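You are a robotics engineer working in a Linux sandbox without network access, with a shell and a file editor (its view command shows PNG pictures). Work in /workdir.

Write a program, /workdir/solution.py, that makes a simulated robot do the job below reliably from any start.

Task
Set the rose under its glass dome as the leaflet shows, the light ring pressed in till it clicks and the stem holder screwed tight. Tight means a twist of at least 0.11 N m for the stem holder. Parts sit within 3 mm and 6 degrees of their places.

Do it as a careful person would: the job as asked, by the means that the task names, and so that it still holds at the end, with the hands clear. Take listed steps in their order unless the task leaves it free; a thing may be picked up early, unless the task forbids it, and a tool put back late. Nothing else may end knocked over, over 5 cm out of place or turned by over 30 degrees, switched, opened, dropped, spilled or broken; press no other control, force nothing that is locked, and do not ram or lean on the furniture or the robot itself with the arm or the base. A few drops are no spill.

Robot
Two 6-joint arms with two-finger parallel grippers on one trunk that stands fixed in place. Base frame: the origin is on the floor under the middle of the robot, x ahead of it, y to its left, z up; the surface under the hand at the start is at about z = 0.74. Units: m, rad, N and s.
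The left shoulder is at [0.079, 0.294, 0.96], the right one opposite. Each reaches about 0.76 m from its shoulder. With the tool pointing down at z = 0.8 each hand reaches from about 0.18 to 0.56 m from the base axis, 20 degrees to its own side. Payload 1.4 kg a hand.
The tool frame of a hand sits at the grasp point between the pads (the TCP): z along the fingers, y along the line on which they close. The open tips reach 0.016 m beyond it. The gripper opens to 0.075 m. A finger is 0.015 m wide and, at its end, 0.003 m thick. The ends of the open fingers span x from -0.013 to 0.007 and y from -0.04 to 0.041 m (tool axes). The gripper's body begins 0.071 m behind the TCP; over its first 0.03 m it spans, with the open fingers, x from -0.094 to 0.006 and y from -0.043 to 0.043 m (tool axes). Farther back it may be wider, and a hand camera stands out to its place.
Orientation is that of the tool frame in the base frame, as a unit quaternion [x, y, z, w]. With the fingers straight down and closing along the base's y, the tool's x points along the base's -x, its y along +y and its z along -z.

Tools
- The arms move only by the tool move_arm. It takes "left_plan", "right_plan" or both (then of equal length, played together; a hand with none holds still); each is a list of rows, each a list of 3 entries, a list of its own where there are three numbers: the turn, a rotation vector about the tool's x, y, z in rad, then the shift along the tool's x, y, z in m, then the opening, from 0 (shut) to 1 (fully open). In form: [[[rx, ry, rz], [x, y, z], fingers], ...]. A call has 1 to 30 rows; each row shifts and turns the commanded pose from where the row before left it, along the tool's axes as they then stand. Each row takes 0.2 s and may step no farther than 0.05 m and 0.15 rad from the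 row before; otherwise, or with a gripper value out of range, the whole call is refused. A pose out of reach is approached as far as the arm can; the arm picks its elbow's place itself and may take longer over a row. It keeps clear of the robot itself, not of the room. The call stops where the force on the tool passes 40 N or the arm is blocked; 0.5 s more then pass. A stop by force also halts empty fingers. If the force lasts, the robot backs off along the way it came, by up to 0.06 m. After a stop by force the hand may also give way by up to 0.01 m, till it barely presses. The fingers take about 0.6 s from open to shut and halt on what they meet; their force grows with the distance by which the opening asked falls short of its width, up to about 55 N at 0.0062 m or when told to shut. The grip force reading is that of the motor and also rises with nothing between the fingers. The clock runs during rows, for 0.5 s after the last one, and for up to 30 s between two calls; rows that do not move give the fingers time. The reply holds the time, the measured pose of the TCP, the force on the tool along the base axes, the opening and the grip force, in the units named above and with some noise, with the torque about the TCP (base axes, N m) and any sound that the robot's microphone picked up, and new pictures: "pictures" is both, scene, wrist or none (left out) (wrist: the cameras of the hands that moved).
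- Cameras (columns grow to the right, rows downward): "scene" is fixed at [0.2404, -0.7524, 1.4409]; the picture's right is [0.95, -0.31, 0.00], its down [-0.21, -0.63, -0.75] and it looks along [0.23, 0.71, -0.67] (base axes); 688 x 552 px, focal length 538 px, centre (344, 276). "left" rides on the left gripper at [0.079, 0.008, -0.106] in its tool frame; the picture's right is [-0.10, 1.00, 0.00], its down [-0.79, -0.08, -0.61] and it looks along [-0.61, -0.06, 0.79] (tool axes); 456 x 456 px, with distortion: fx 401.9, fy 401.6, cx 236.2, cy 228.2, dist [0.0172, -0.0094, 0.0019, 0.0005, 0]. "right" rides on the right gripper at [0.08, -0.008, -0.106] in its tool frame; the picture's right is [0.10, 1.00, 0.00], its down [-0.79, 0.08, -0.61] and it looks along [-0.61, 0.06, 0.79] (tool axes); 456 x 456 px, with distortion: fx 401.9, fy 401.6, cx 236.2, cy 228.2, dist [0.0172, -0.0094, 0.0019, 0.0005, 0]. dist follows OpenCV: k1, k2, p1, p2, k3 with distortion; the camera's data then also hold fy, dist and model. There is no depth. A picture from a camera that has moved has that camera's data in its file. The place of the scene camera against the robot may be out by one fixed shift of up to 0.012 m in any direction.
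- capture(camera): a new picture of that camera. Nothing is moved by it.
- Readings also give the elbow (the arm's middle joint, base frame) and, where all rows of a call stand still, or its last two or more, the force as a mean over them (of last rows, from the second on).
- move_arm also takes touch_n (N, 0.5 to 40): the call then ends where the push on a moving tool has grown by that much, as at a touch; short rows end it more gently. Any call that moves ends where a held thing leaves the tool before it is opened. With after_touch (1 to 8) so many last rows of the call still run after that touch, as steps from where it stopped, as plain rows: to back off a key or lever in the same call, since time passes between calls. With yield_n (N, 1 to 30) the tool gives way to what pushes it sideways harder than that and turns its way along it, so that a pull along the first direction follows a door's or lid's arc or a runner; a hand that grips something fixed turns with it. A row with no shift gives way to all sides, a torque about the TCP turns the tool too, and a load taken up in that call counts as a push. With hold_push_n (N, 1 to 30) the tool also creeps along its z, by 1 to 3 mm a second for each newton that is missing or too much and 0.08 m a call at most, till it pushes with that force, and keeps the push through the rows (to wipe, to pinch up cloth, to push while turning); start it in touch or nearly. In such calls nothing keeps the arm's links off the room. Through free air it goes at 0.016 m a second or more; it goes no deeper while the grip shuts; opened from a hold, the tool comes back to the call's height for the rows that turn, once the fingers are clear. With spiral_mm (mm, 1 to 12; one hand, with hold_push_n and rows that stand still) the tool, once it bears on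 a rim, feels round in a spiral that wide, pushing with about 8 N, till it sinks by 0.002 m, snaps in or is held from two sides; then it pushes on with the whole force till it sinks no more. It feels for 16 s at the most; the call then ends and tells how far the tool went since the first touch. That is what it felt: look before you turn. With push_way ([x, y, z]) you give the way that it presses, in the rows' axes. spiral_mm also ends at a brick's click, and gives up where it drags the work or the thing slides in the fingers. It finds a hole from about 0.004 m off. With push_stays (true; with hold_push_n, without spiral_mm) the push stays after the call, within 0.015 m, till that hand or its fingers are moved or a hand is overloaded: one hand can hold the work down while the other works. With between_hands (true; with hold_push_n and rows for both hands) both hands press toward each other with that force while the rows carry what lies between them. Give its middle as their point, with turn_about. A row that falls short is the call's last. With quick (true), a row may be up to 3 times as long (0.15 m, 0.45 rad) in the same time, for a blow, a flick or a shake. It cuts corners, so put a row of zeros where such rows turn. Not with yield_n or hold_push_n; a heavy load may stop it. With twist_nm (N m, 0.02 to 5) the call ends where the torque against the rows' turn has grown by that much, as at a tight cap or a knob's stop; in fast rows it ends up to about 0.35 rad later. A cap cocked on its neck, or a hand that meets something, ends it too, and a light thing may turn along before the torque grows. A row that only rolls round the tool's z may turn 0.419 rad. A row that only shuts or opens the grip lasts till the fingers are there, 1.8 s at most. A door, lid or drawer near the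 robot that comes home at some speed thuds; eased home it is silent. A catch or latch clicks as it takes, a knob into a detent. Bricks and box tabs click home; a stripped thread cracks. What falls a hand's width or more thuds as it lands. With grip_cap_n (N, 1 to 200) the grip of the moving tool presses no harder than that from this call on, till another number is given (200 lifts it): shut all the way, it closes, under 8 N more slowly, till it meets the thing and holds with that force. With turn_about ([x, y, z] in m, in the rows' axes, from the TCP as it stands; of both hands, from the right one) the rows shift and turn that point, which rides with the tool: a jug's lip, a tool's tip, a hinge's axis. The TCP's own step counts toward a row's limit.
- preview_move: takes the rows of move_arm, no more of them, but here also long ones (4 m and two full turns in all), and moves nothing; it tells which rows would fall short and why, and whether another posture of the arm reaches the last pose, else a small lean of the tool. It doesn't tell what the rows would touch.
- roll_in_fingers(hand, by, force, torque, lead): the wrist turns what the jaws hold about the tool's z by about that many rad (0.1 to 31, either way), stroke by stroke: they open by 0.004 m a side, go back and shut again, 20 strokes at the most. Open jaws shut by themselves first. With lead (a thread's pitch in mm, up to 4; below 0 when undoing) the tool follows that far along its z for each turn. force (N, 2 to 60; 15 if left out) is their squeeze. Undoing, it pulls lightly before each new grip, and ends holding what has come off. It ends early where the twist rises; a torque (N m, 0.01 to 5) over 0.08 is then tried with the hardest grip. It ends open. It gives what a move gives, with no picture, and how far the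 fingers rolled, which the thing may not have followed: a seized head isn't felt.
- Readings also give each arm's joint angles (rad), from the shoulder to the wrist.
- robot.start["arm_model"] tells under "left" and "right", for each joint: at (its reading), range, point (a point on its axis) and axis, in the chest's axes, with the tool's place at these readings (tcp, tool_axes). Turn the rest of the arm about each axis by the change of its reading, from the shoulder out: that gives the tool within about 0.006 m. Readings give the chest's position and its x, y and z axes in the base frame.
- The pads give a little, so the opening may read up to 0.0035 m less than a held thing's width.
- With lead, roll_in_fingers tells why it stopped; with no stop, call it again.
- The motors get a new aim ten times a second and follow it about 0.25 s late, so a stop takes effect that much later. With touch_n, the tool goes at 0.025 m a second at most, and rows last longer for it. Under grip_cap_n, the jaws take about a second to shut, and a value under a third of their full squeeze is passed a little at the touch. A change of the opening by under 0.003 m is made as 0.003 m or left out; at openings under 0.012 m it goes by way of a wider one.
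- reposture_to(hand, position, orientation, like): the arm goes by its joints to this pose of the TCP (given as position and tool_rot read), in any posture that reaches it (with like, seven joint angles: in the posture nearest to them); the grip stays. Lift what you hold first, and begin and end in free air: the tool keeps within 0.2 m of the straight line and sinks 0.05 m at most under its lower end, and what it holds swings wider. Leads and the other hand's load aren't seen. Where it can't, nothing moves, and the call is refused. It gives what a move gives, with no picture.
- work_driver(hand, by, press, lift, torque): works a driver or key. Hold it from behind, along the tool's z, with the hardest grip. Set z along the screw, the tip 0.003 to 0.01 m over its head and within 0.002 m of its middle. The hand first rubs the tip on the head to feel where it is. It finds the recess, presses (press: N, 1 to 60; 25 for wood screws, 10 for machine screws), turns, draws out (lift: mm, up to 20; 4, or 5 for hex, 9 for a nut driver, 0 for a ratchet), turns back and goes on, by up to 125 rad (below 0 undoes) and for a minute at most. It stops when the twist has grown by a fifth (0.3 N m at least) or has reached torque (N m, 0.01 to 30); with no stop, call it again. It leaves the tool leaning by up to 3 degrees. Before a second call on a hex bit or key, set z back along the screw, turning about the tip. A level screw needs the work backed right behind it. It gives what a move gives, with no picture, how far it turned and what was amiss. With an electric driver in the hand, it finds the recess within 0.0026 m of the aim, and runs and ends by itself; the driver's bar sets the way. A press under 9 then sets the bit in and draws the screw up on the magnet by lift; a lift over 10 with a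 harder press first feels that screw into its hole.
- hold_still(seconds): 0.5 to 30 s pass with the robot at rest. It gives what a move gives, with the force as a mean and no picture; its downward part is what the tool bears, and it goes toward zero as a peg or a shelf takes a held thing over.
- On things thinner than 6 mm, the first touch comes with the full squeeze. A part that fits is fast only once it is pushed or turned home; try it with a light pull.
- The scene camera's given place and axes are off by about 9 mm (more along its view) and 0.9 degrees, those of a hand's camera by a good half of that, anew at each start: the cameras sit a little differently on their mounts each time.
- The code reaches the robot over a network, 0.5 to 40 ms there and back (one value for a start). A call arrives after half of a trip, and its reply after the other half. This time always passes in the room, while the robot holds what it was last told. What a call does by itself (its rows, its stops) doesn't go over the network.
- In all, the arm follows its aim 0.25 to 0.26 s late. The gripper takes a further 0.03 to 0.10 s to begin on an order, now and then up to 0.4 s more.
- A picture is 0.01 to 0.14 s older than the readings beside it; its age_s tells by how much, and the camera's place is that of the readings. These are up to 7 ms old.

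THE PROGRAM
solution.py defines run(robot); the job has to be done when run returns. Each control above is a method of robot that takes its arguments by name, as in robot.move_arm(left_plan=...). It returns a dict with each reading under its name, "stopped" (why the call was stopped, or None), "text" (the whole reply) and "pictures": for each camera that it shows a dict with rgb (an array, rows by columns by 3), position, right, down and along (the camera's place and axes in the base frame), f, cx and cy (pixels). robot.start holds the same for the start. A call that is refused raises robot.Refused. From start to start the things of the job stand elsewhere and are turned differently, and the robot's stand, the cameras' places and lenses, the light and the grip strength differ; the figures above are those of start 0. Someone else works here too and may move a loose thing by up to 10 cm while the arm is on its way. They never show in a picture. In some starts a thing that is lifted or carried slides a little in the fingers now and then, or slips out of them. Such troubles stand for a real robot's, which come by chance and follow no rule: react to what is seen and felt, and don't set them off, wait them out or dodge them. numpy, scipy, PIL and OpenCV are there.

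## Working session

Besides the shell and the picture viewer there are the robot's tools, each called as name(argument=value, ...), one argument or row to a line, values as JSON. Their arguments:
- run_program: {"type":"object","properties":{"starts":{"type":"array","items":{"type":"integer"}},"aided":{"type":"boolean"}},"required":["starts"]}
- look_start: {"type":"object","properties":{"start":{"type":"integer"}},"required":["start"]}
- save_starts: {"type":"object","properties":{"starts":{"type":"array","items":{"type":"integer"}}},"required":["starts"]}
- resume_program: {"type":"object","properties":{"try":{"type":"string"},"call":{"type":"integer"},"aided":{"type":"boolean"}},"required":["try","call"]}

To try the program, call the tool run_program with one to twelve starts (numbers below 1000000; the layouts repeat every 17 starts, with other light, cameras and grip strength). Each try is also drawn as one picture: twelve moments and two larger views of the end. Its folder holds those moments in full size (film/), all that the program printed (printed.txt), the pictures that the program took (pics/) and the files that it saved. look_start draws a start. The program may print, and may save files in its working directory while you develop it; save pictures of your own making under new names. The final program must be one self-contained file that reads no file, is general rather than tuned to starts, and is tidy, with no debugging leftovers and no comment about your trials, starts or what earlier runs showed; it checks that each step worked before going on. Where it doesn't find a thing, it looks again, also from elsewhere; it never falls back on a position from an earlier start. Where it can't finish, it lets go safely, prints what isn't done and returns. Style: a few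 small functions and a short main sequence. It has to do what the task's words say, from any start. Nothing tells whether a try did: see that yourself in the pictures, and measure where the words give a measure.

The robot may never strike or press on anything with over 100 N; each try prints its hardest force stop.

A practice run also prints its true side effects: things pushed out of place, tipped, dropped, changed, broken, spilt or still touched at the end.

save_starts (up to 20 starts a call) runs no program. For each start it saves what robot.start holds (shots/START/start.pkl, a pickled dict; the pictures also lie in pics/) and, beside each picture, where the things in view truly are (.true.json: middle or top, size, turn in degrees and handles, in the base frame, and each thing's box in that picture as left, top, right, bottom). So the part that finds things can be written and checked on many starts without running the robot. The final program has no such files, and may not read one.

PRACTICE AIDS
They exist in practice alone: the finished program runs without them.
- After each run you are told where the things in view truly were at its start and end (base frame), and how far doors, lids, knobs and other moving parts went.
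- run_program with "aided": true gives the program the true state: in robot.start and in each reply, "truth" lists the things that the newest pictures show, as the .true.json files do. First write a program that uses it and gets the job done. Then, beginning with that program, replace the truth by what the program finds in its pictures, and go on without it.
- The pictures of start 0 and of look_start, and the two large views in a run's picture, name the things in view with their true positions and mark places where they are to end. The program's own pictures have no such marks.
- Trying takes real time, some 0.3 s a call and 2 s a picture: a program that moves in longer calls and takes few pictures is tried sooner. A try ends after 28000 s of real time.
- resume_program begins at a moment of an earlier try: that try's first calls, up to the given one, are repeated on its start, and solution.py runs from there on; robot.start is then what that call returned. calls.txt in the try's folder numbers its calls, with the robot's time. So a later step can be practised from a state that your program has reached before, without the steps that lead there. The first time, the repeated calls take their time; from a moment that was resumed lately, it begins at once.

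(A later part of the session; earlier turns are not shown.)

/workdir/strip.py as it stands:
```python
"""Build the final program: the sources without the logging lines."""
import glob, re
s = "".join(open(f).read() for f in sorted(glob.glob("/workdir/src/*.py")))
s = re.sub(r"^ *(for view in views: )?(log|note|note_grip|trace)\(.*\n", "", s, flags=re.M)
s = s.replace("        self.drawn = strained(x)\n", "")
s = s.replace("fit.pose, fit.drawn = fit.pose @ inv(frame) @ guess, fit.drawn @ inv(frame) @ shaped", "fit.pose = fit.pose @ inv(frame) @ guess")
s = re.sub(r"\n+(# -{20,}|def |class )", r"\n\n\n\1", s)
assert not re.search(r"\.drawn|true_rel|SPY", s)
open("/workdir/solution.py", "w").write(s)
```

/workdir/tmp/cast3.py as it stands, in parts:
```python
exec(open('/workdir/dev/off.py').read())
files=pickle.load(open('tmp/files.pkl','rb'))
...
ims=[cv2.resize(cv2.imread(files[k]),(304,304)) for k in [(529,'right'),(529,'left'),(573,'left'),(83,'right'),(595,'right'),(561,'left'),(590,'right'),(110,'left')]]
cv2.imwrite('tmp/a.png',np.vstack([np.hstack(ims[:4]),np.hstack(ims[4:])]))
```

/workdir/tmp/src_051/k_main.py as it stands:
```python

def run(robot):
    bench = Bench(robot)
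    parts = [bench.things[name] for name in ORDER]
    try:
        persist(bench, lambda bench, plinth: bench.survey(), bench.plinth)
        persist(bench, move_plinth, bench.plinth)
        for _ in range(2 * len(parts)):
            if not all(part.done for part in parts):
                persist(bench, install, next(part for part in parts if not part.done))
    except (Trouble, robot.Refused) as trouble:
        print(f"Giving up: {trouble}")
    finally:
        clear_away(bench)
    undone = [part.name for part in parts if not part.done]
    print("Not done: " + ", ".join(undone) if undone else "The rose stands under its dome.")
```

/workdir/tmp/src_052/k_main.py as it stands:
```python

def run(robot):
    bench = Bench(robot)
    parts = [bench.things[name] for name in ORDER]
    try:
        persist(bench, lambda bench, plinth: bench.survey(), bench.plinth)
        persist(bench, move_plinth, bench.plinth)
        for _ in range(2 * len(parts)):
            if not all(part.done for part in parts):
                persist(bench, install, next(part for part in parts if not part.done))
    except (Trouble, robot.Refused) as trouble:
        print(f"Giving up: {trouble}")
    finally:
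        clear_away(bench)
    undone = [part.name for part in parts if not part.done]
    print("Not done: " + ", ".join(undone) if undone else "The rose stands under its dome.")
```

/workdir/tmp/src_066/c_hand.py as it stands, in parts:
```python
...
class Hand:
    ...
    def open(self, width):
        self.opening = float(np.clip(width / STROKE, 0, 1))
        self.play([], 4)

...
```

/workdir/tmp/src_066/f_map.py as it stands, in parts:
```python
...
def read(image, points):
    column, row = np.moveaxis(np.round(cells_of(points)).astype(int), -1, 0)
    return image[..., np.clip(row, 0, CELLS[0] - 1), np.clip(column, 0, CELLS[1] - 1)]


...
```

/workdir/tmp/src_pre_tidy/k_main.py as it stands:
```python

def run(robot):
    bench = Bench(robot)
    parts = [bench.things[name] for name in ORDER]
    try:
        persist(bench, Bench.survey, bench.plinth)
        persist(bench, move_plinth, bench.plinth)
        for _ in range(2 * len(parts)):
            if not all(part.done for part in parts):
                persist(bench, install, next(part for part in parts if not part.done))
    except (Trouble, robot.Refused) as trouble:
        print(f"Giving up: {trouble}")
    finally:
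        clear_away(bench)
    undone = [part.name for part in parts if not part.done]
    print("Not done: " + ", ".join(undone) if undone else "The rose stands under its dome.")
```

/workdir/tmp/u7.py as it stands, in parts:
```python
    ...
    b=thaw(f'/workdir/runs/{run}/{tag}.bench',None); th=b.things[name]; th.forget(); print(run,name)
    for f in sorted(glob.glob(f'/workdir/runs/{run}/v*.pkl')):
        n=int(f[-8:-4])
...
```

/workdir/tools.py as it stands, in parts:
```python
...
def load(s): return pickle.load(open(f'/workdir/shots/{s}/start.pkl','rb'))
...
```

```bash
cd /workdir; ls runs | tail -22 | tr '\n' ' '; echo; ./s 071 230
```

```text
064_start98 065_start102 065_start103 065_start104 065_start105 065_start106 065_start107 065_start108 065_start109 065_start110 065_start111 065_start112 065_start113 071_start106 071_start107 071_start110 071_start539 071_start561 071_start573 071_start590 071_start592 071_start595 
== 071_start106
450 668s AGAIN right hand: the held thing left the tool
803 1114s AGAIN left hand: the held thing left the tool
988 1331s AGAIN the rose is not where it was seen
1119 1514s AGAIN right hand: the held thing left the tool
1342 1788s END ring=00 y7 t0 z24-37 moss=01 y304 t0 z24-48 holder=00 y141 t0 z48-82 sprig=00 y359 t0 z59-74 rose=-0-1 y143 t0 z62-147 dome=-10 y191 t0 z21-186 plate=0-56 y0 t0 z29-56
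== 071_start107
1189 1595s END ring=00 y341 t0 z24-37 moss=00 y55 t0 z24-48 holder=00 y60 t0 z48-82 sprig=00 y1 t0 z59-74 rose=1-1 y202 t3 z61-148 dome=-1-1 y320 t0 z21-186 plate=-1-56 y0 t0 z29-56
== 071_start110
1044 1454s AGAIN the plate is not where it was seen
1136 1553s END ring=0-0 y296 t0 z24-37 moss=-11 y157 t0 z24-48 holder=0-0 y291 t0 z48-82 sprig=-1-1 y180 t0 z59-74 rose=-1-1 y92 t0 z62-147 dome=01 y230 t0 z21-186 plate=-1-55 y359 t0 z29-56
== 071_start539
825 1121s AGAIN the sprig is not in the fingers
1280 1700s END ring=0-0 y108 t0 z24-37 moss=0-0 y304 t0 z24-48 holder=0-0 y103 t0 z48-82 sprig=-1-1 y177 t0 z59-74 rose=1-0 y226 t3 z61-148 dome=-11 y356 t0 z21-186 plate=-0-56 y359 t0 z29-56
== 071_start561
147 286s AGAIN the ring is not where it was seen
1229 1606s END ring=00 y217 t0 z24-37 moss=00 y307 t0 z24-48 holder=00 y34 t0 z48-82 sprig=00 y359 t0 z59-74 rose=31 y262 t5 z60-149 dome=-01 y10 t0 z21-186 plate=-0-55 y0 t0 z29-56
== 071_start573
88 211s AGAIN the plinth is not where it was seen
944 1268s AGAIN left hand: the held thing left the tool
1122 1397s AGAIN out of the left arms reach
1132 1421s AGAIN left hand: the force on the tool passed its limit at 48 N the readings are from after the stop
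1135 1425s AGAIN out of the left arms reach
1145 1438s AGAIN left hand: the force on the tool passed its limit at 48 N the readings are from after the stop
1148 1441s AGAIN out of the left arms reach
1158 1453s AGAIN left hand: the force on the tool passed its limit at 52 N the readings are from after the stop
1161 1457s AGAIN out of the left arms reach
1171 1469s AGAIN left hand: the force on the tool passed its limit at 54 N the readings are from after the stop
1174 1473s TROUBLE Giving up: the sprig could not be put in its place
1182 1490s TROUBLE Not done: sprig rose dome plate
1183 1490s END ring=00 y108 t0 z24-37 moss=-11 y304 t0 z24-48 holder=00 y117 t0 z48-82 sprig=-177-471 y130 t62 z218-294 rose=101-33 y135 t90 z0-43 dome=119209 y319 t0 z0-165 plate=260150 y31 t0 z12-39
== 071_start590
1322 1725s END ring=00 y106 t0 z24-37 moss=1-1 y307 t0 z24-48 holder=00 y40 t0 z48-82 sprig=1-1 y0 t0 z59-74 rose=-1-1 y278 t0 z62-147 dome=00 y1 t0 z21-186 plate=-0-57 y1 t0 z29-56
== 071_start592
337 490s AGAIN out of the left arms reach
349 512s AGAIN left hand: the held thing left the tool
475 842s FUTILE the moss is nowhere to be seen -18615 y194 t0 z0-24
490 883s AGAIN the moss is nowhere to be seen
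584 1167s FUTILE the moss is nowhere to be seen -18615 y194 t0 z0-24
597 1202s AGAIN the moss is nowhere to be seen
681 1457s FUTILE the moss is nowhere to be seen -18615 y194 t0 z0-24
684 1467s Error _persistbench step thing| ~~~~~~~~^^^^^^^^^^^^^^^^^^^^| File "solution.py" line 2007 in persist| return stepbench thing| File "solution.py" line 1959 in install| seekbench part| ~~~~^^^^^^^^^^^^^| File "solution.py
685 1467s END ring=0-0 y278 t0 z24-37 moss=-18615 y194 t0 z0-24 holder=-69376 y50 t105 z-6-28 sprig=-163273 y72 t0 z0-15 rose=-2258 y231 t90 z-10-51 dome=172-232 y216 t0 z0-165 plate=37-196 y277 t0 z12-39
== 071_start595
111 240s AGAIN left hand: the held thing left the tool
1150 1575s AGAIN the plate is not where it was seen
1244 1698s END ring=00 y242 t0 z24-37 moss=00 y334 t0 z24-48 holder=00 y352 t0 z48-82 sprig=00 y1 t0 z59-74 rose=-1-2 y169 t4 z60-149 dome=-01 y8 t0 z21-186 plate=-0-55 y1 t0 z29-56
```

```bash
cd /workdir; ./r 071_start573 780 1146 150 | grep -v " line \| plinth:" | tail -70; echo; ./r 071_start592 255 365 150 | grep -v " line "
```

```text
781  stroke 1 2 3 2 2 -0.8 -1 48.7 T:00 y344 t0 z49-83
784  v784 r holder part: 0.1 -0.1 0.2 -0 -0 0 n=83 s=0.75 w=0.99
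800  stroke 0 3 3 2 6 -0.8 -0.9 48.9 T:00 y274 t0 z48-82
803  v803 r holder part: 0.1 -0 -0.1 -0 0 0 n=86 s=0.78 w=0.99
820  stroke 4 3 5 5 2 -0.8 -0.8 48.8 T:00 y200 t0 z48-82
823  v823 r holder part: 0.1 -0 -0.1 -0 -0 0 n=86 s=0.79 w=0.99
840  stroke 4 -3 4 5 0 -0.8 -0.7 48.7 T:00 y126 t0 z48-82
843  v843 r holder part: -0.3 0.1 -0.9 -0 -0 0 n=91 s=0.83 w=0.99
860  rise 0.36 0.33 0.26 0.22 0.03
860  stroke 4 5 0 8 36 -0.7 -1 47.9 T:00 y117 t0 z48-82
865  v865 r holder part: 0.5 -0.7 1.1 0 -0 -0 n=82 s=0.87 w=0.99
865  SAT holder -0.4 -0.3 0.9 0.1 -0.2 0.2 True T:00 y117 t0 z48-82
865  frozen holder
868  plan sprig left 12 35.0 0.47 -0.03 True
876  v876 l sprig: -1.2 -2.1 -1.6 -0.2 0.3 0.7 n=163 s=0.90 w=0.99
892  grip sprig w 19.7 F 1.9 off -1.4 0 -0.6 0 0.1 -0.3
895  v895 l sprig in hand: -0.9 -0.4 1.4 -1.1 0 5.6 n=68 s=0.62 w=0.73
895  plan sprig left 12 35.0 0.47 -0.03 True
899  v899 l sprig in hand: 0.5 1.2 0.4 0.6 0.3 0.1 n=72 s=0.65 w=0.72
906  v904 l sprig part: 1.7 3.9 0.6 0.6 -0.6 0.6 n=108 s=0.68 w=0.70
906  v906 r sprig part: 1.7 3.9 0.6 0.6 -0.6 0.6 n=108 s=0.68 w=0.70
906  miss -4.3 2.1 36.6 -0.5 2.5 0.7 T:-33 y0 t2 z95-113
944  AGAIN stopped in row 1 left hand: the held thing left the tool
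947  plan sprig left 12 35.0 0.46 -0.03 True
952  v952 l sprig in hand: 0.5 -0.7 1.7 0.1 0.1 0 n=17 s=0.18 w=0.66
959  v957 l sprig part: -1.1 -0.6 3.5 10.9 -4.8 -0.6 n=70 s=0.59 w=0.52
959  v959 r sprig part: -1.1 -0.6 3.5 10.9 -4.8 -0.6 n=70 s=0.59 w=0.52
959  miss 3.5 1.2 40.6 -1.9 11.9 -0.8 T:43 y359 t13 z92-122
993  v993 l sprig in hand: -0.6 -1.8 2.7 1.5 -0.4 -0.2 n=34 s=0.53 w=0.48
995  v994 l sprig part: -3.3 -1.9 -0.9 4.6 -3.8 2.3 n=72 s=0.69 w=0.51
995  v995 r sprig part: -3.3 -1.9 -0.9 4.6 -3.8 2.3 n=72 s=0.69 w=0.51
995  started 6 -1.3 17.7 0.6 6.7 0.2 T:11 y4 t15 z66-100
1000  v999 l sprig part: 3.9 4.7 -1 6.4 -1.7 2.7 n=77 s=0.73 w=0.47
1000  v1000 r sprig part: 3.9 4.7 -1 6.4 -1.7 2.7 n=77 s=0.73 w=0.47
1000  miss 1.6 -0.6 33 -1.9 13.2 3.1 T:11 y3 t15 z82-116
1030  v1030 l sprig in hand: -2.8 -1.5 1.6 -6.3 1.9 2.1 n=35 s=0.56 w=0.55
1032  v1031 l sprig part: -3.9 -5.7 1.5 1.4 -2.3 -3.6 n=61 s=0.65 w=0.51
1032  v1032 r sprig part: -3.9 -5.7 1.5 1.4 -2.3 -3.6 n=61 s=0.65 w=0.51
1032  started 7.6 -1.9 19 2.5 -4.7 -2.2 T:-11 y0 t1 z74-91
1037  v1036 l sprig part: 5.6 4.7 -2.5 5.3 -1.1 2.4 n=72 s=0.73 w=0.46
1037  v1037 r sprig part: 5.6 4.7 -2.5 5.3 -1.1 2.4 n=72 s=0.73 w=0.46
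1037  miss 2.9 -0.4 30.8 0.5 1.1 -1.1 T:-11 y0 t2 z88-105
1076  v1076 l sprig in hand: -2.5 -0.7 2.9 -4.4 3.8 -1.4 n=29 s=0.54 w=0.43
1078  v1077 l sprig part: -6.8 -11.4 4.6 3.9 -2.5 -15.7 n=39 s=0.39 w=0.52
1078  v1078 r sprig part: -6.8 -11.4 4.6 3.9 -2.5 -15.7 n=39 s=0.39 w=0.52
1078  started 9.5 0.8 29.5 -1.4 -7.3 -13 T:-14 y3 t2 z81-97
1082  v1081 l sprig part: -3.9 2.1 0.5 3.5 -1.8 15.6 n=52 s=0.50 w=0.54
1082  v1082 r sprig part: -3.9 2.1 0.5 3.5 -1.8 15.6 n=52 s=0.50 w=0.54
1082  miss 17.4 -3.5 32.7 -1.5 -4.7 1 T:03 y3 t2 z81-98
1115  v1115 l sprig in hand: -1.2 -0 -2.2 2.4 -1.7 8.9 n=29 s=0.29 w=0.80
1117  v1116 l sprig part: 2.4 6 -4.3 2.1 0.6 12.8 n=43 s=0.32 w=0.67
1117  v1117 r sprig part: 2.4 6 -4.3 2.1 0.6 12.8 n=43 s=0.32 w=0.67
1117  started -14.7 -2.3 23.9 -1.6 -5.3 16.6 T:-156 y0 t8 z76-101
1122  v1121 l sprig part: 4.3 7.6 -2 -2.7 0.6 1.7 n=44 s=0.28 w=0.75
1122  v1122 r sprig part: 4.3 7.6 -2 -2.7 0.6 1.7 n=44 s=0.28 w=0.75
1122  miss -13.3 -2 28.2 -1.5 -7.8 14.6 T:-157 y0 t8 z80-105
1122  AGAIN out of the left arms reach
1131  v1131 l sprig in hand: 0.9 -0.2 -0.1 0.6 0.1 2.5 n=27 s=0.26 w=0.74
1132  AGAIN stopped in row 2 left hand: the force on the tool passed its limit at 48 N the readings are from after the stop
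1135  plan sprig left 12 35.0 0.46 -0.03 True
1135  AGAIN out of the left arms reach
1138  plan sprig left 12 35.0 0.46 -0.03 True
1138  AGAIN out of the left arms reach
1144  v1144 l sprig in hand: -1.2 -2.7 0.6 -1.1 0.8 -3.3 n=24 s=0.22 w=0.79
1145  AGAIN stopped in row 2 left hand: the force on the tool passed its limit at 48 N the readings are from after the stop

257  !! move_arm None {heard: snap}
257  press snap 2.3 -0.8 18.5 -0.67 0.11 -3.67
258  SAT ring 0 0 0 0 0 0 True T:0-0 y278 t0 z24-37
258  frozen ring
265  plan moss left 1 0.0 0.47 0.09 True
272  v272 l moss: -0.6 -0.6 -0.3 0 0 0.6 n=118 s=1.00 w=0.99
286  grip moss w 36.5 F 1.9 off 1.5 -0 -1 -0.1 -0 -0.4
288  plan moss left 1 0.0 0.47 0.09 True
292  v292 l moss in hand: -1.2 0.6 -6.9 1.1 -0.3 2.4 n=111 s=0.97 w=0.83
298  v298 l plinth: 1 1 -0.9 -0.1 -0 -0 n=357 s=0.74 w=0.71
301  v301 r plinth: 3.4 1.3 -4.3 0 0.6 -0.4 n=228 s=0.49 w=1.00
301  v298 l moss part: 0.4 -0.2 0.8 -0.4 -1 0.7 n=157 s=0.96 w=0.81
301  v301 r moss part: 0.4 -0.2 0.8 -0.4 -1 0.7 n=157 s=0.96 w=0.81
301  miss 0.2 -1.4 44.1 0.2 -0.8 0.4 T:-1-2 y100 t1 z67-92
314  v314 l plinth: 0.3 0.1 0.5 0.1 0 0.1 n=347 s=0.70 w=0.72
316  v316 l plinth: -0.5 -0 0.3 0 0.1 0.2 n=345 s=0.69 w=0.72
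318  v318 l plinth: -0.3 0.3 0.3 0.1 0.1 0.2 n=353 s=0.70 w=0.72
320  v320 l plinth: -0.2 1.2 0.1 0.1 0.1 0.4 n=350 s=0.69 w=0.72
322  v322 l plinth: -0.4 0.3 0.4 0.1 0.1 0.4 n=337 s=0.67 w=0.72
324  v324 l plinth: -0.3 0.1 1 0.1 0.1 0.3 n=352 s=0.70 w=0.72
326  v326 l plinth: -0.4 0.5 0.7 0 0 0.3 n=332 s=0.66 w=0.72
332  down 2.5 0.3 30 -0.1 -0.1 -0.2 4.3 -2.5 5.3 T:4-0 y101 t8 z51-82
336  v336 l plinth: -0.7 -0.8 1 0 -0 0.1 n=351 s=0.72 w=0.71
337  v337 r plinth: 3.5 1.9 -5 0.1 0.6 -0.4 n=227 s=0.49 w=1.00
337  v336 l moss part: 1.4 -1.2 0.8 -2.8 -4 4.1 n=152 s=0.96 w=0.79
337  v337 r moss part: 1.4 -1.2 0.8 -2.8 -4 4.1 n=152 s=0.96 w=0.79
337  miss 4.8 1 43.4 -0.4 -5.1 3.9 T:31 y101 t8 z64-95
337  AGAIN out of the left arms reach
339  plan moss left 1 0.0 0.47 0.09 True
341  AGAIN out of the left arms reach
349  AGAIN stopped in row 10 left hand: the held thing left the tool
362  plan moss left 8 42.0 0.47 0.09 True
```

```bash
cd /workdir; python - <<'E'
exec(open('/workdir/dev/off.py').read())
ims=[]
for run,a,b,n in (('071_start573',935,1135,16),('071_start592',280,420,16)):
    fs=[f for f in sorted(glob.glob(f'runs/{run}/v*.pkl')) if a<=int(f[-8:-4])<=b]
    fs=fs[-n:] if '573' in run else fs[:n]
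    for f in fs:
        o=pickle.load(open(f,'rb')); ims.append(cv2.putText(cv2.resize(o['picture']['rgb'],(200,200))[::-1,::-1].copy(),f[-8:-4]+o['name'][0],(2,14),0,.5,(255,255,0),1))
    ims+=[ims[0]*0]*(-len(ims)%8)
cv2.imwrite('tmp/a.png',np.vstack([np.hstack(ims[i:i+8]) for i in range(0,len(ims),8)])[...,::-1])
E
```

```text
(no output)
```

```bash
cd /workdir; wc -l src/*.py; cat build.sh; cat sub.py
```

```text
   161 src/a_geom.py
   249 src/b_vision.py
   203 src/c_hand.py
   233 src/d_shapes.py
    78 src/e_calib.py
    79 src/f_map.py
   248 src/g_bench.py
   204 src/h_plan.py
   182 src/i_work.py
   387 src/j_build.py
    17 src/k_main.py
  2041 total
#!/bin/sh
# usage: build.sh [dev main]  -> solution.py (no argument: the final program)
cd /workdir
if [ -n "$1" ]; then cat src/*.py dev/hook.py "$1" > solution.py; else python strip.py; fi
python -m py_compile solution.py
def sub(path, old, new):
    path='/workdir/'+path; s=open(path).read(); assert s.count(old)==1,(path,old,s.count(old)); open(path,'w').write(s.replace(old,new))
def between(path, a, b, new):
    path='/workdir/'+path; s=open(path).read(); i=s.index(a); j=s.index(b,i) if b else len(s); open(path,'w').write(s[:i]+new+s[j:])
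```

```bash
cd /workdir; cat src/k_main.py; cat src/j_*.py
```

```text
def run(robot):
    """Map the table, stand the plinth within reach, and build in the parts in the leaflet's order."""
    bench = Bench(robot)
    parts = [bench.things[name] for name in ORDER]
    try:
        persist(bench, Bench.survey, bench.plinth)
        persist(bench, move_plinth, bench.plinth)
        for _ in range(2 * len(parts)):
            if not all(part.done for part in parts):
                persist(bench, install, next(part for part in parts if not part.done))
    except (Trouble, robot.Refused) as trouble:
        print(f"Giving up: {trouble}")
    finally:
        clear_away(bench)
    undone = [part.name for part in parts if not part.done]
    print("Not done: " + ", ".join(undone) if undone else "The rose stands under its dome.")
# ---------------------------------------------------------------- building on the plinth

def sight_plinth(bench, view):
    """Fit the plinth in a view, with the ring and the holder once they are in and as long as they are plain to see."""
    plinth, things = bench.plinth, bench.things
    names = ["ring"] if things["sprig"].carrier is plinth else ["ring", "holder"]
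    marks = [things[name] for name in names if sits(bench, things[name])]
    built = [(material, apply(mark.offset, corners)) for mark in marks for material, corners in mark.shape]
    hiding = [solid for thing in bench.known(*marks, things["dome"]) if thing.carrier for solid in thing.solids()
              if thing.name != "moss" or len(marks) < 2]
    fit = measure([view], plinth, plinth.pose, (4, 4, 2, 0.3, 0.3, 3), built, hiding)
    note("plinth", view, fit, plinth.pose)
    return fit.pose if fit.count * fit.share > 22 else None


def sight_round(bench, part, hand, wanted):
    """So many views of a part on or over the plinth, each set right by the plinth that it shows.

    The first is the hand's own; the other hand's camera looks from where it is, then goes round for more.
    """
    plinth, views, eyes = bench.plinth, [], []
    for k, looker in enumerate([hand] + [hand.other] * 4):
        if k > 1 or k == 1 and is_parked(looker):
            target = (apply(part.pose, (0, 0, 0.01)) + apply(plinth.pose, (0, 0, 0.03))) / 2
            with suppress(Trouble):
                bench.travel(looker, bench.viewpoint(looker, target, 0.27 if part.name == "dome" else 0.22, eyes, 0.55))
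        view = looker.look()
        seen = sight_plinth(bench, view)
        if seen is not None and looker is hand:
            plinth.place.spot = seen
        if seen is not None and (looker is not hand or part.name != "rose"):  # its own camera can't see the stem
            view.pose = plinth.pose @ inv(seen) @ view.pose
            views.append(view)
        if looker is not hand or views:
            eyes.append(view.pose[:3, 3])
        if len(views) == wanted:
            return views
    plinth.forget()
    bench.study(view)
    raise Trouble("the plinth is not where it was seen")


def strays(part, views):
    """Poses to which a part may have gone: swung in the fingers, or anyhow on the plinth where its colours are."""
    if isinstance(part.carrier, Hand):
        return swung(part, 30)
    steps = RANDOM.normal(size=(6000, 6)) * RANDOM.uniform(0.1, 1, (6000, 1)) * (0.03, 0.03, 0.015, 0.6, 0.6, 1)
    poses = part.pose @ [nudge(step) for step in steps]
    colour = sum(coloured(view, poses, *piece) for view in views for piece in part.shape if piece[0] != "glass")
    return poses[np.argsort(-colour)[:40]]


def refit(part, views, share=0.0):
    """Measure how a part lies in the fingers or on the plinth; tells whether the views show that share of it."""
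    tilt = 2 if isinstance(part.carrier, Hand) or part.name == "rose" else 0.05
    spread, depth = (3, 3, 3, tilt, tilt, 8 if part.name in SOFT else 0.4), 0.005 * views[0].pose[:3, 2]
    fit = best_fit(measure(views, part, at(*k * depth) @ part.pose, spread) for k in (0, -1, 1))
    if fit.share < max(share, 0.45):
        astray = best_fit(measure(views, part, guess, (6, 6, 6, 10, 10, 15)) for guess in strays(part, views))
        fit = astray if astray.count * astray.share > (1 if share else 2) * fit.count * fit.share else fit
    for view in views: note(part.name + " part", view, fit, part.pose)
    shown = fit.count >= 25 and fit.count * fit.share >= 12 and fit.share > share
    if shown:
        part.offset = inv(part.carrier.pose) @ fit.pose
    return shown


def sight_part(bench, part, hand, wanted=2):
    """Measure a part against the plinth; gives the views."""
    views = sight_round(bench, part, hand, wanted)
    if not refit(part, views):
        if part.carrier is bench.plinth:
            part.forget()
        raise Trouble(f"the {part.name} is not where it should be")
    return views


def seek(bench, part):
    """Find a part on the table or, if it is not there, on the plinth."""
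    try:
        bench.find(part)
    except Trouble:
        hand, seat = bench.hands[int(bench.plinth.pose[1, 3] > 0)], HANDLING[part.name].seat
        part.places, part.last_seen, part.fitter = [], bench.plinth.pose @ seat, None
        bench.park(hand)
        views = sight_round(bench, part, hand, 3)
        part.carrier, part.offset = bench.plinth, seat
        if not refit(part, views, 0.5):
            part.forget()
            raise


def tool_over(bench, part, goal, height):
    """The tool's pose at which the part that it holds is so high over a goal on the plinth."""
    return at(z=height) @ bench.plinth.pose @ goal @ inv(part.offset)


def line_up(bench, part, goal, height):
    """Work off the arm's sideways play, which the readings miss, if the hand's camera sees the plinth."""
    hand, gain, miss = part.carrier, 0.7, np.zeros(3)
    hand.lower(tool_over(bench, part, goal, height))
    for _ in range(8):
        view = hand.look()
        seen, across = sight_plinth(bench, view), view.pose[:3, 0] * (1, 1, 0)
        if seen is None:
            return
        shift = across * (across @ apply(seen - bench.plinth.pose, (0, 0, 0.05)))
        bench.plinth.place.spot = at(*shift) @ bench.plinth.place.spot
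        last, miss = miss, hand.miss(tool_over(bench, part, goal, height))
        log("line", miss * 1e3)
        if norm(miss[:2]) < 0.0007:
            return
        gain *= 0.6 if last @ miss < 0 else 1
        hand.shift(gain * miss)


def start_by_sight(bench, part, goal):
    """Start a part into its seat whose light grip gives no feel; tells whether it is seen to be in."""
    hand, handling = part.carrier, HANDLING[part.name]
    hand.lower(tool_over(bench, part, goal, handling.entry - 0.002), handling.push, 0.002)
    for side in (1, 1, -1, -1, -1, -1, 1, 1) if handling.gap else ():
        hand.shift(0.0015 * side * hand.pose[:3, 1] - (0, 0, 0.0004))
    hand.lower(tool_over(bench, part, goal, handling.entry - 0.008), handling.push, 1)
    review_hold(hand)
    sight_part(bench, part, hand)
    miss = (part.pose - bench.plinth.pose @ goal)[:3, 3]
    log("started", mm(inv(bench.plinth.pose @ goal) @ part.pose), true_rel(part.name))
    started = miss[2] < handling.entry - 0.0035 and norm(miss[:2]) < 0.0045
    if started:
        hand.slide(at(*miss) @ tool_over(bench, part, goal, 0), within=0.002)
    return started


def push_home(bench, part, goal):
    """Lower a part into its seat; tells whether it got there."""
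    hand, handling = part.carrier, HANDLING[part.name]
    left = hand.lower(tool_over(bench, part, goal, 0), handling.push, handling.entry)
    if 0.003 < left < handling.entry - 0.005:
        left = hand.lower(tool_over(bench, part, goal, 0), handling.push, 1)
    log("down", mm(inv(bench.plinth.pose @ goal) @ part.pose), hand.force, true_rel(part.name))
    return left < max(handling.proud + 0.0035, handling.entry / 3)


PROBES = np.array([(0, 0), (1.5, 0), (-0.8, 1.3), (-0.8, -1.3), (0.9, 1.6), (-1.8, 0), (0.9, -1.6)]) / 1000


def hover(bench, part, goal, height):
    """Bring a held part to a height straight over its goal, measure it there and set it right."""
    hand = part.carrier
    if hand.miss(tool_over(bench, part, goal, height))[2] > 0.003:
        hand.rise(hand.miss(tool_over(bench, part, goal, height))[2])
    else:
        hand.lower(tool_over(bench, part, goal, height))
    hand.play([])
    sight_part(bench, part, hand)
    log("miss", mm(inv(bench.plinth.pose @ goal) @ part.pose), true_rel(part.name))
    hand.settle(tool_over(bench, part, goal, height), 0.002)


def seat(bench, part, goal):
    """Line up what a hand holds and lower it to a pose on the plinth; where it catches, try a little aside."""
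    hand, handling, light = part.carrier, HANDLING[part.name], part.name in ("sprig", "rose")
    bench.park(hand.other)
    bench.travel(hand, hand.solve(tool_over(bench, part, goal, handling.lift))[0])
    review_hold(hand)
    hand.slide(tool_over(bench, part, goal, handling.lift), within=0.002)
    for height in handling.stages:
        hover(bench, part, goal, height)
    for x, y in PROBES * (0.4 if light else 1):
        aside = at(x, y) @ goal
        line_up(bench, part, aside, handling.entry + 0.004)
        if (not light or start_by_sight(bench, part, aside)) and push_home(bench, part, aside):
            return
        check_hold(hand)
        hover(bench, part, goal, handling.stages[-1])
    raise Trouble(f"the {part.name} did not go in")


def leave(bench, part, offset):
    """Count what a hand holds as part of the plinth."""
    part.carrier.load = None
    part.carrier, part.offset = bench.plinth, offset


def sits(bench, part, proud=0.0, askew=4):
    """Whether a part is in its seat, or at most so far above it."""
    if part.carrier is not bench.plinth:
        return False
    miss = min(inv(HANDLING[part.name].seat @ HANDLING[part.name].turns) @ part.offset, key=lambda T: -T[0, 0])
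    if part.name == "rose":  # its foot is hidden in the holder, in which it has some play
        return norm(apply(miss, (0, 0, 0.064))[:2]) < 0.009 and miss[2, 3] < 0.003
    return (norm(miss[:2, 3]) < 0.0045 and miss[2, 3] < proud + 0.002 and lean(miss) < radians(6)
            and abs(heading(miss[:3, 0])) < radians(askew if len(HANDLING[part.name].turns) < 3 else 8))


def clicked(hand):
    return any(word in str(hand.heard) for word in ("snap", "click"))


def press_ring(bench, ring):
    """Push the ring home with the two fingertips; if it does not click, take it out again."""
    hand = ring.fitter
    tool = pose(hand.pose[:3, :3], (0, 0, 0))
    tips = apply(tool, FINGERTIP)
    weights = np.exp(-(tips[:, 2] - tips[:, 2].min()) / 0.001)
    lowest = np.r_[weights @ tips[:, :2] / weights.sum(), tips[:, 2].min()]
    touch = at(*apply(bench.plinth.pose, (0, 0, 0.038)) - lowest) @ tool
    hand.open(0.046)
    hand.settle(at(z=0.02) @ touch, 0.002)
    hand.lower(at(z=0.003) @ touch)
    while not clicked(hand) and hand.force[2] < 34 and hand.pose[2, 3] > touch[2, 3] - 0.012:
        hand.shift(np.r_[0.2 * (touch - hand.pose)[:2, 3], -0.001])
        trace(hand, touch, 0.001)
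    log("press", hand.heard, hand.force, (hand.pose - touch)[:3, 3] * 1e3)
    hand.slide(at(z=0.03) @ touch, within=0.004)
    if not clicked(hand):
        sight_part(bench, ring, hand)
        bring(bench, ring, ring.pose[None])
        raise Trouble("the ring did not click")
    ring.offset = HANDLING["ring"].seat


def stroke(bench, hand):
    """The turns of one stroke of a hand on the holder."""
    holder = bench.things["holder"]
    angles = free_turns(hand, holder, bench.plinth.pose @ HANDLING["holder"].seat, bench.obstacles(holder))
    if len(angles) < 3:
        raise Trouble("no room to turn the holder")
    return angles


def twist(hand, centre, angles, idle):
    """Turn what the fingers hold clockwise about an upright axis; tells whether it has come tight.

    `idle` gathers the torques that are read while it runs freely.
    """
    def step(angle):
        nonlocal tool
        last, tool = tool, at(*centre) @ rz(angle) @ at(*-centre) @ tool
        hand.advance(last, at(*0.5 * (last - hand.pose)[:2, 3]) @ tool)
        return hand.reply[hand.name + "_wrist_torque"][2]

    tool = hand.pose
    for angle in np.diff(angles):
        idle.append(step(angle))
        if idle[-1] > np.median(idle) + 0.13:
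            more = [step(-0.04) for _ in range(3)]
            log("rise", idle[-1], more, np.median(idle))
            if np.mean(more) > np.median(idle) + 0.16:
                return True
    return False


def screw_holder(bench, holder):
    """Screw the holder down by its flange, stroke by stroke, until the twist rises."""
    hand, angles, idle = holder.fitter, stroke(bench, holder.fitter), [0.03] * 5
    for _ in range(int(40 / np.ptp(angles)) + 2):
        now = heading((hand.pose @ inv(FLANGE_GRIP.pose))[:3, 0])
        now = np.clip(now + 2 * np.pi * np.round((angles.mean() - now) / (2 * np.pi)), angles[-1], angles[0])
        hand.open(FLANGE_GRIP.opening)
        back = at(*holder.pose[:3, 3] + (0, 0, 0.012)) @ rz(np.linspace(now, angles[0], 10)) @ FLANGE_GRIP.pose
        hand.follow(hand.solve(back)[0])
        sight_part(bench, holder, hand, 1)
        hand.lower(at(*holder.pose[:3, 3]) @ rz(angles[0]) @ FLANGE_GRIP.pose)
        hand.shut(40)
        if not sits(bench, holder, 0.001):
            hand.lower(at(z=-0.006) @ hand.pose, 3, 1)
        tight = twist(hand, holder.pose[:3, 3], angles, idle)
        log("stroke", np.round(np.array(idle[-len(angles) + 1:]) * 100).astype(int), mm(holder.offset)[:3], true_rel("holder"))
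        if tight:
            hand.open(FLANGE_GRIP.opening)
            hand.rise(0.035)
            bench.study(hand.look())
            sight_part(bench, holder, hand, 1)
            return
    raise Trouble("the holder does not come tight")


def place(bench, part):
    """Fetch a part and put it into its seat; the holder is given its first turns."""
    site = level(bench.plinth.pose, bench.plinth.pose[2, 3])
    goal = inv(site) @ bring(bench, part, site[None] @ HANDLING[part.name].seat)
    hand = part.fitter = part.carrier
    hand.heard.clear()
    if part.name == "holder":
        angles = stroke(bench, hand)
        seat(bench, part, inv(bench.plinth.pose) @ at(*(bench.plinth.pose @ goal)[:3, 3]) @ rz(angles[0]))
        leave(bench, part, at(*apply(inv(bench.plinth.pose), part.pose[:3, 3])))
        bench.park(hand.other)
        twist(hand, part.pose[:3, 3], angles, [0.03] * 5)
    else:
        seat(bench, part, goal)
        leave(bench, part, goal)
        hand.open(part.grip.opening)
        hand.rise(0.03)


def inspect(bench, part):
    """Measure a part that was put in and the light ones that it may have shifted; in doubt, from both sides."""
    earlier = [bench.things[name] for name in {"rose": ["sprig"], "dome": ["sprig", "rose"]}.get(part.name, [])]
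    for hand in (part.fitter, part.fitter.other):
        views = sight_part(bench, part, hand)
        for other in earlier:
            other.done = not refit(other, views) or sits(bench, other, askew=6)
            log(other.name, "again", mm(other.offset), other.done, true_rel(other.name))
        if sits(bench, part) and all(other.done for other in earlier):
            return
        log("DOUBT", part.name, mm(inv(HANDLING[part.name].seat) @ part.offset), true_rel(part.name))
        bench.park(hand)


def install(bench, part):
    """Put a part in its seat, make it fast and check it; what covers the seat is taken off first."""
    bench.find(bench.plinth)
    if not part.carrier:
        bench.confirm(bench.things["dome"])  # the one thing that is tall enough to be in the arms' way
    for later in (bench.things[name] for name in ORDER[:ORDER.index(part.name):-1]):
        if later.carrier is bench.plinth:
            later.done = False
            bring(bench, later, later.pose[None])
            put_aside(bench, later)
    seek(bench, part)
    if not (part.fitter and sits(bench, part, HANDLING[part.name].proud)):
        place(bench, part)
    {"ring": press_ring, "holder": screw_holder}.get(part.name, inspect)(bench, part)
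    part.done = sits(bench, part)
    log("SAT", part.name, mm(inv(HANDLING[part.name].seat) @ part.offset), part.done, true_rel(part.name))
    if not part.done:
        raise Trouble(f"the {part.name} does not sit right")


def move_plinth(bench, plinth):
    """Stand the plinth where the hands can reach all its seats."""
    for name in ["plinth"] + ORDER:
        bench.find(bench.things[name])
    if not plinth.carrier:
        bench.confirm(bench.things["dome"])
    sites = choose_site(bench)
    if np.abs(inv(plinth.pose) @ sites - np.eye(4)).max((1, 2)).min() > 0.01 or plinth.carrier:
        site = bring(bench, plinth, sites)
        set_down(bench, plinth, site)
        bench.confirm(plinth)
        if not alike(plinth.place, site, 0):
            raise Trouble("the plinth does not stand as planned")


def back_off(bench):
    """After a step that went wrong: see what the hands still hold, and lift them straight up and clear."""
    for hand in bench.hands:
        with suppress(Trouble):
            if hand.load:
                check_hold(hand)
        with suppress(Trouble):
            if hand.load:
                body = np.vstack(hand.load.solids())
                hand.rise(max(read(bench.obstacles().layers[0], body).max() - body[:, 2].min(), 0.015) + 0.015)
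            else:
                hand.open(max(hand.width + 0.012, 0.04))
                if least_gap(hand, hand.q, bench.obstacles()) < 0.02:
                    hand.rise(0.03)


def persist(bench, step, thing):
    """Try a step until it has worked; if it keeps failing, with a fresh grip."""
    for attempt in range(12):
        try:
            for hand in bench.hands:
                if hand.load and (hand.load is not thing or attempt % 3 == 2):
                    put_aside(bench, hand.load)
            return step(bench, thing)
        except Trouble as trouble:
            print(f"Trying again: {trouble}")
            log("AGAIN", trouble)
            back_off(bench)
    raise Trouble(f"the {thing.name} could not be put in its place")


def clear_away(bench):
    """End with empty hands, clear of the work."""
    for hand in bench.hands:
        with suppress(Trouble):
            if hand.load:
                put_aside(bench, hand.load)
        with suppress(Trouble):
            bench.park(hand)
```

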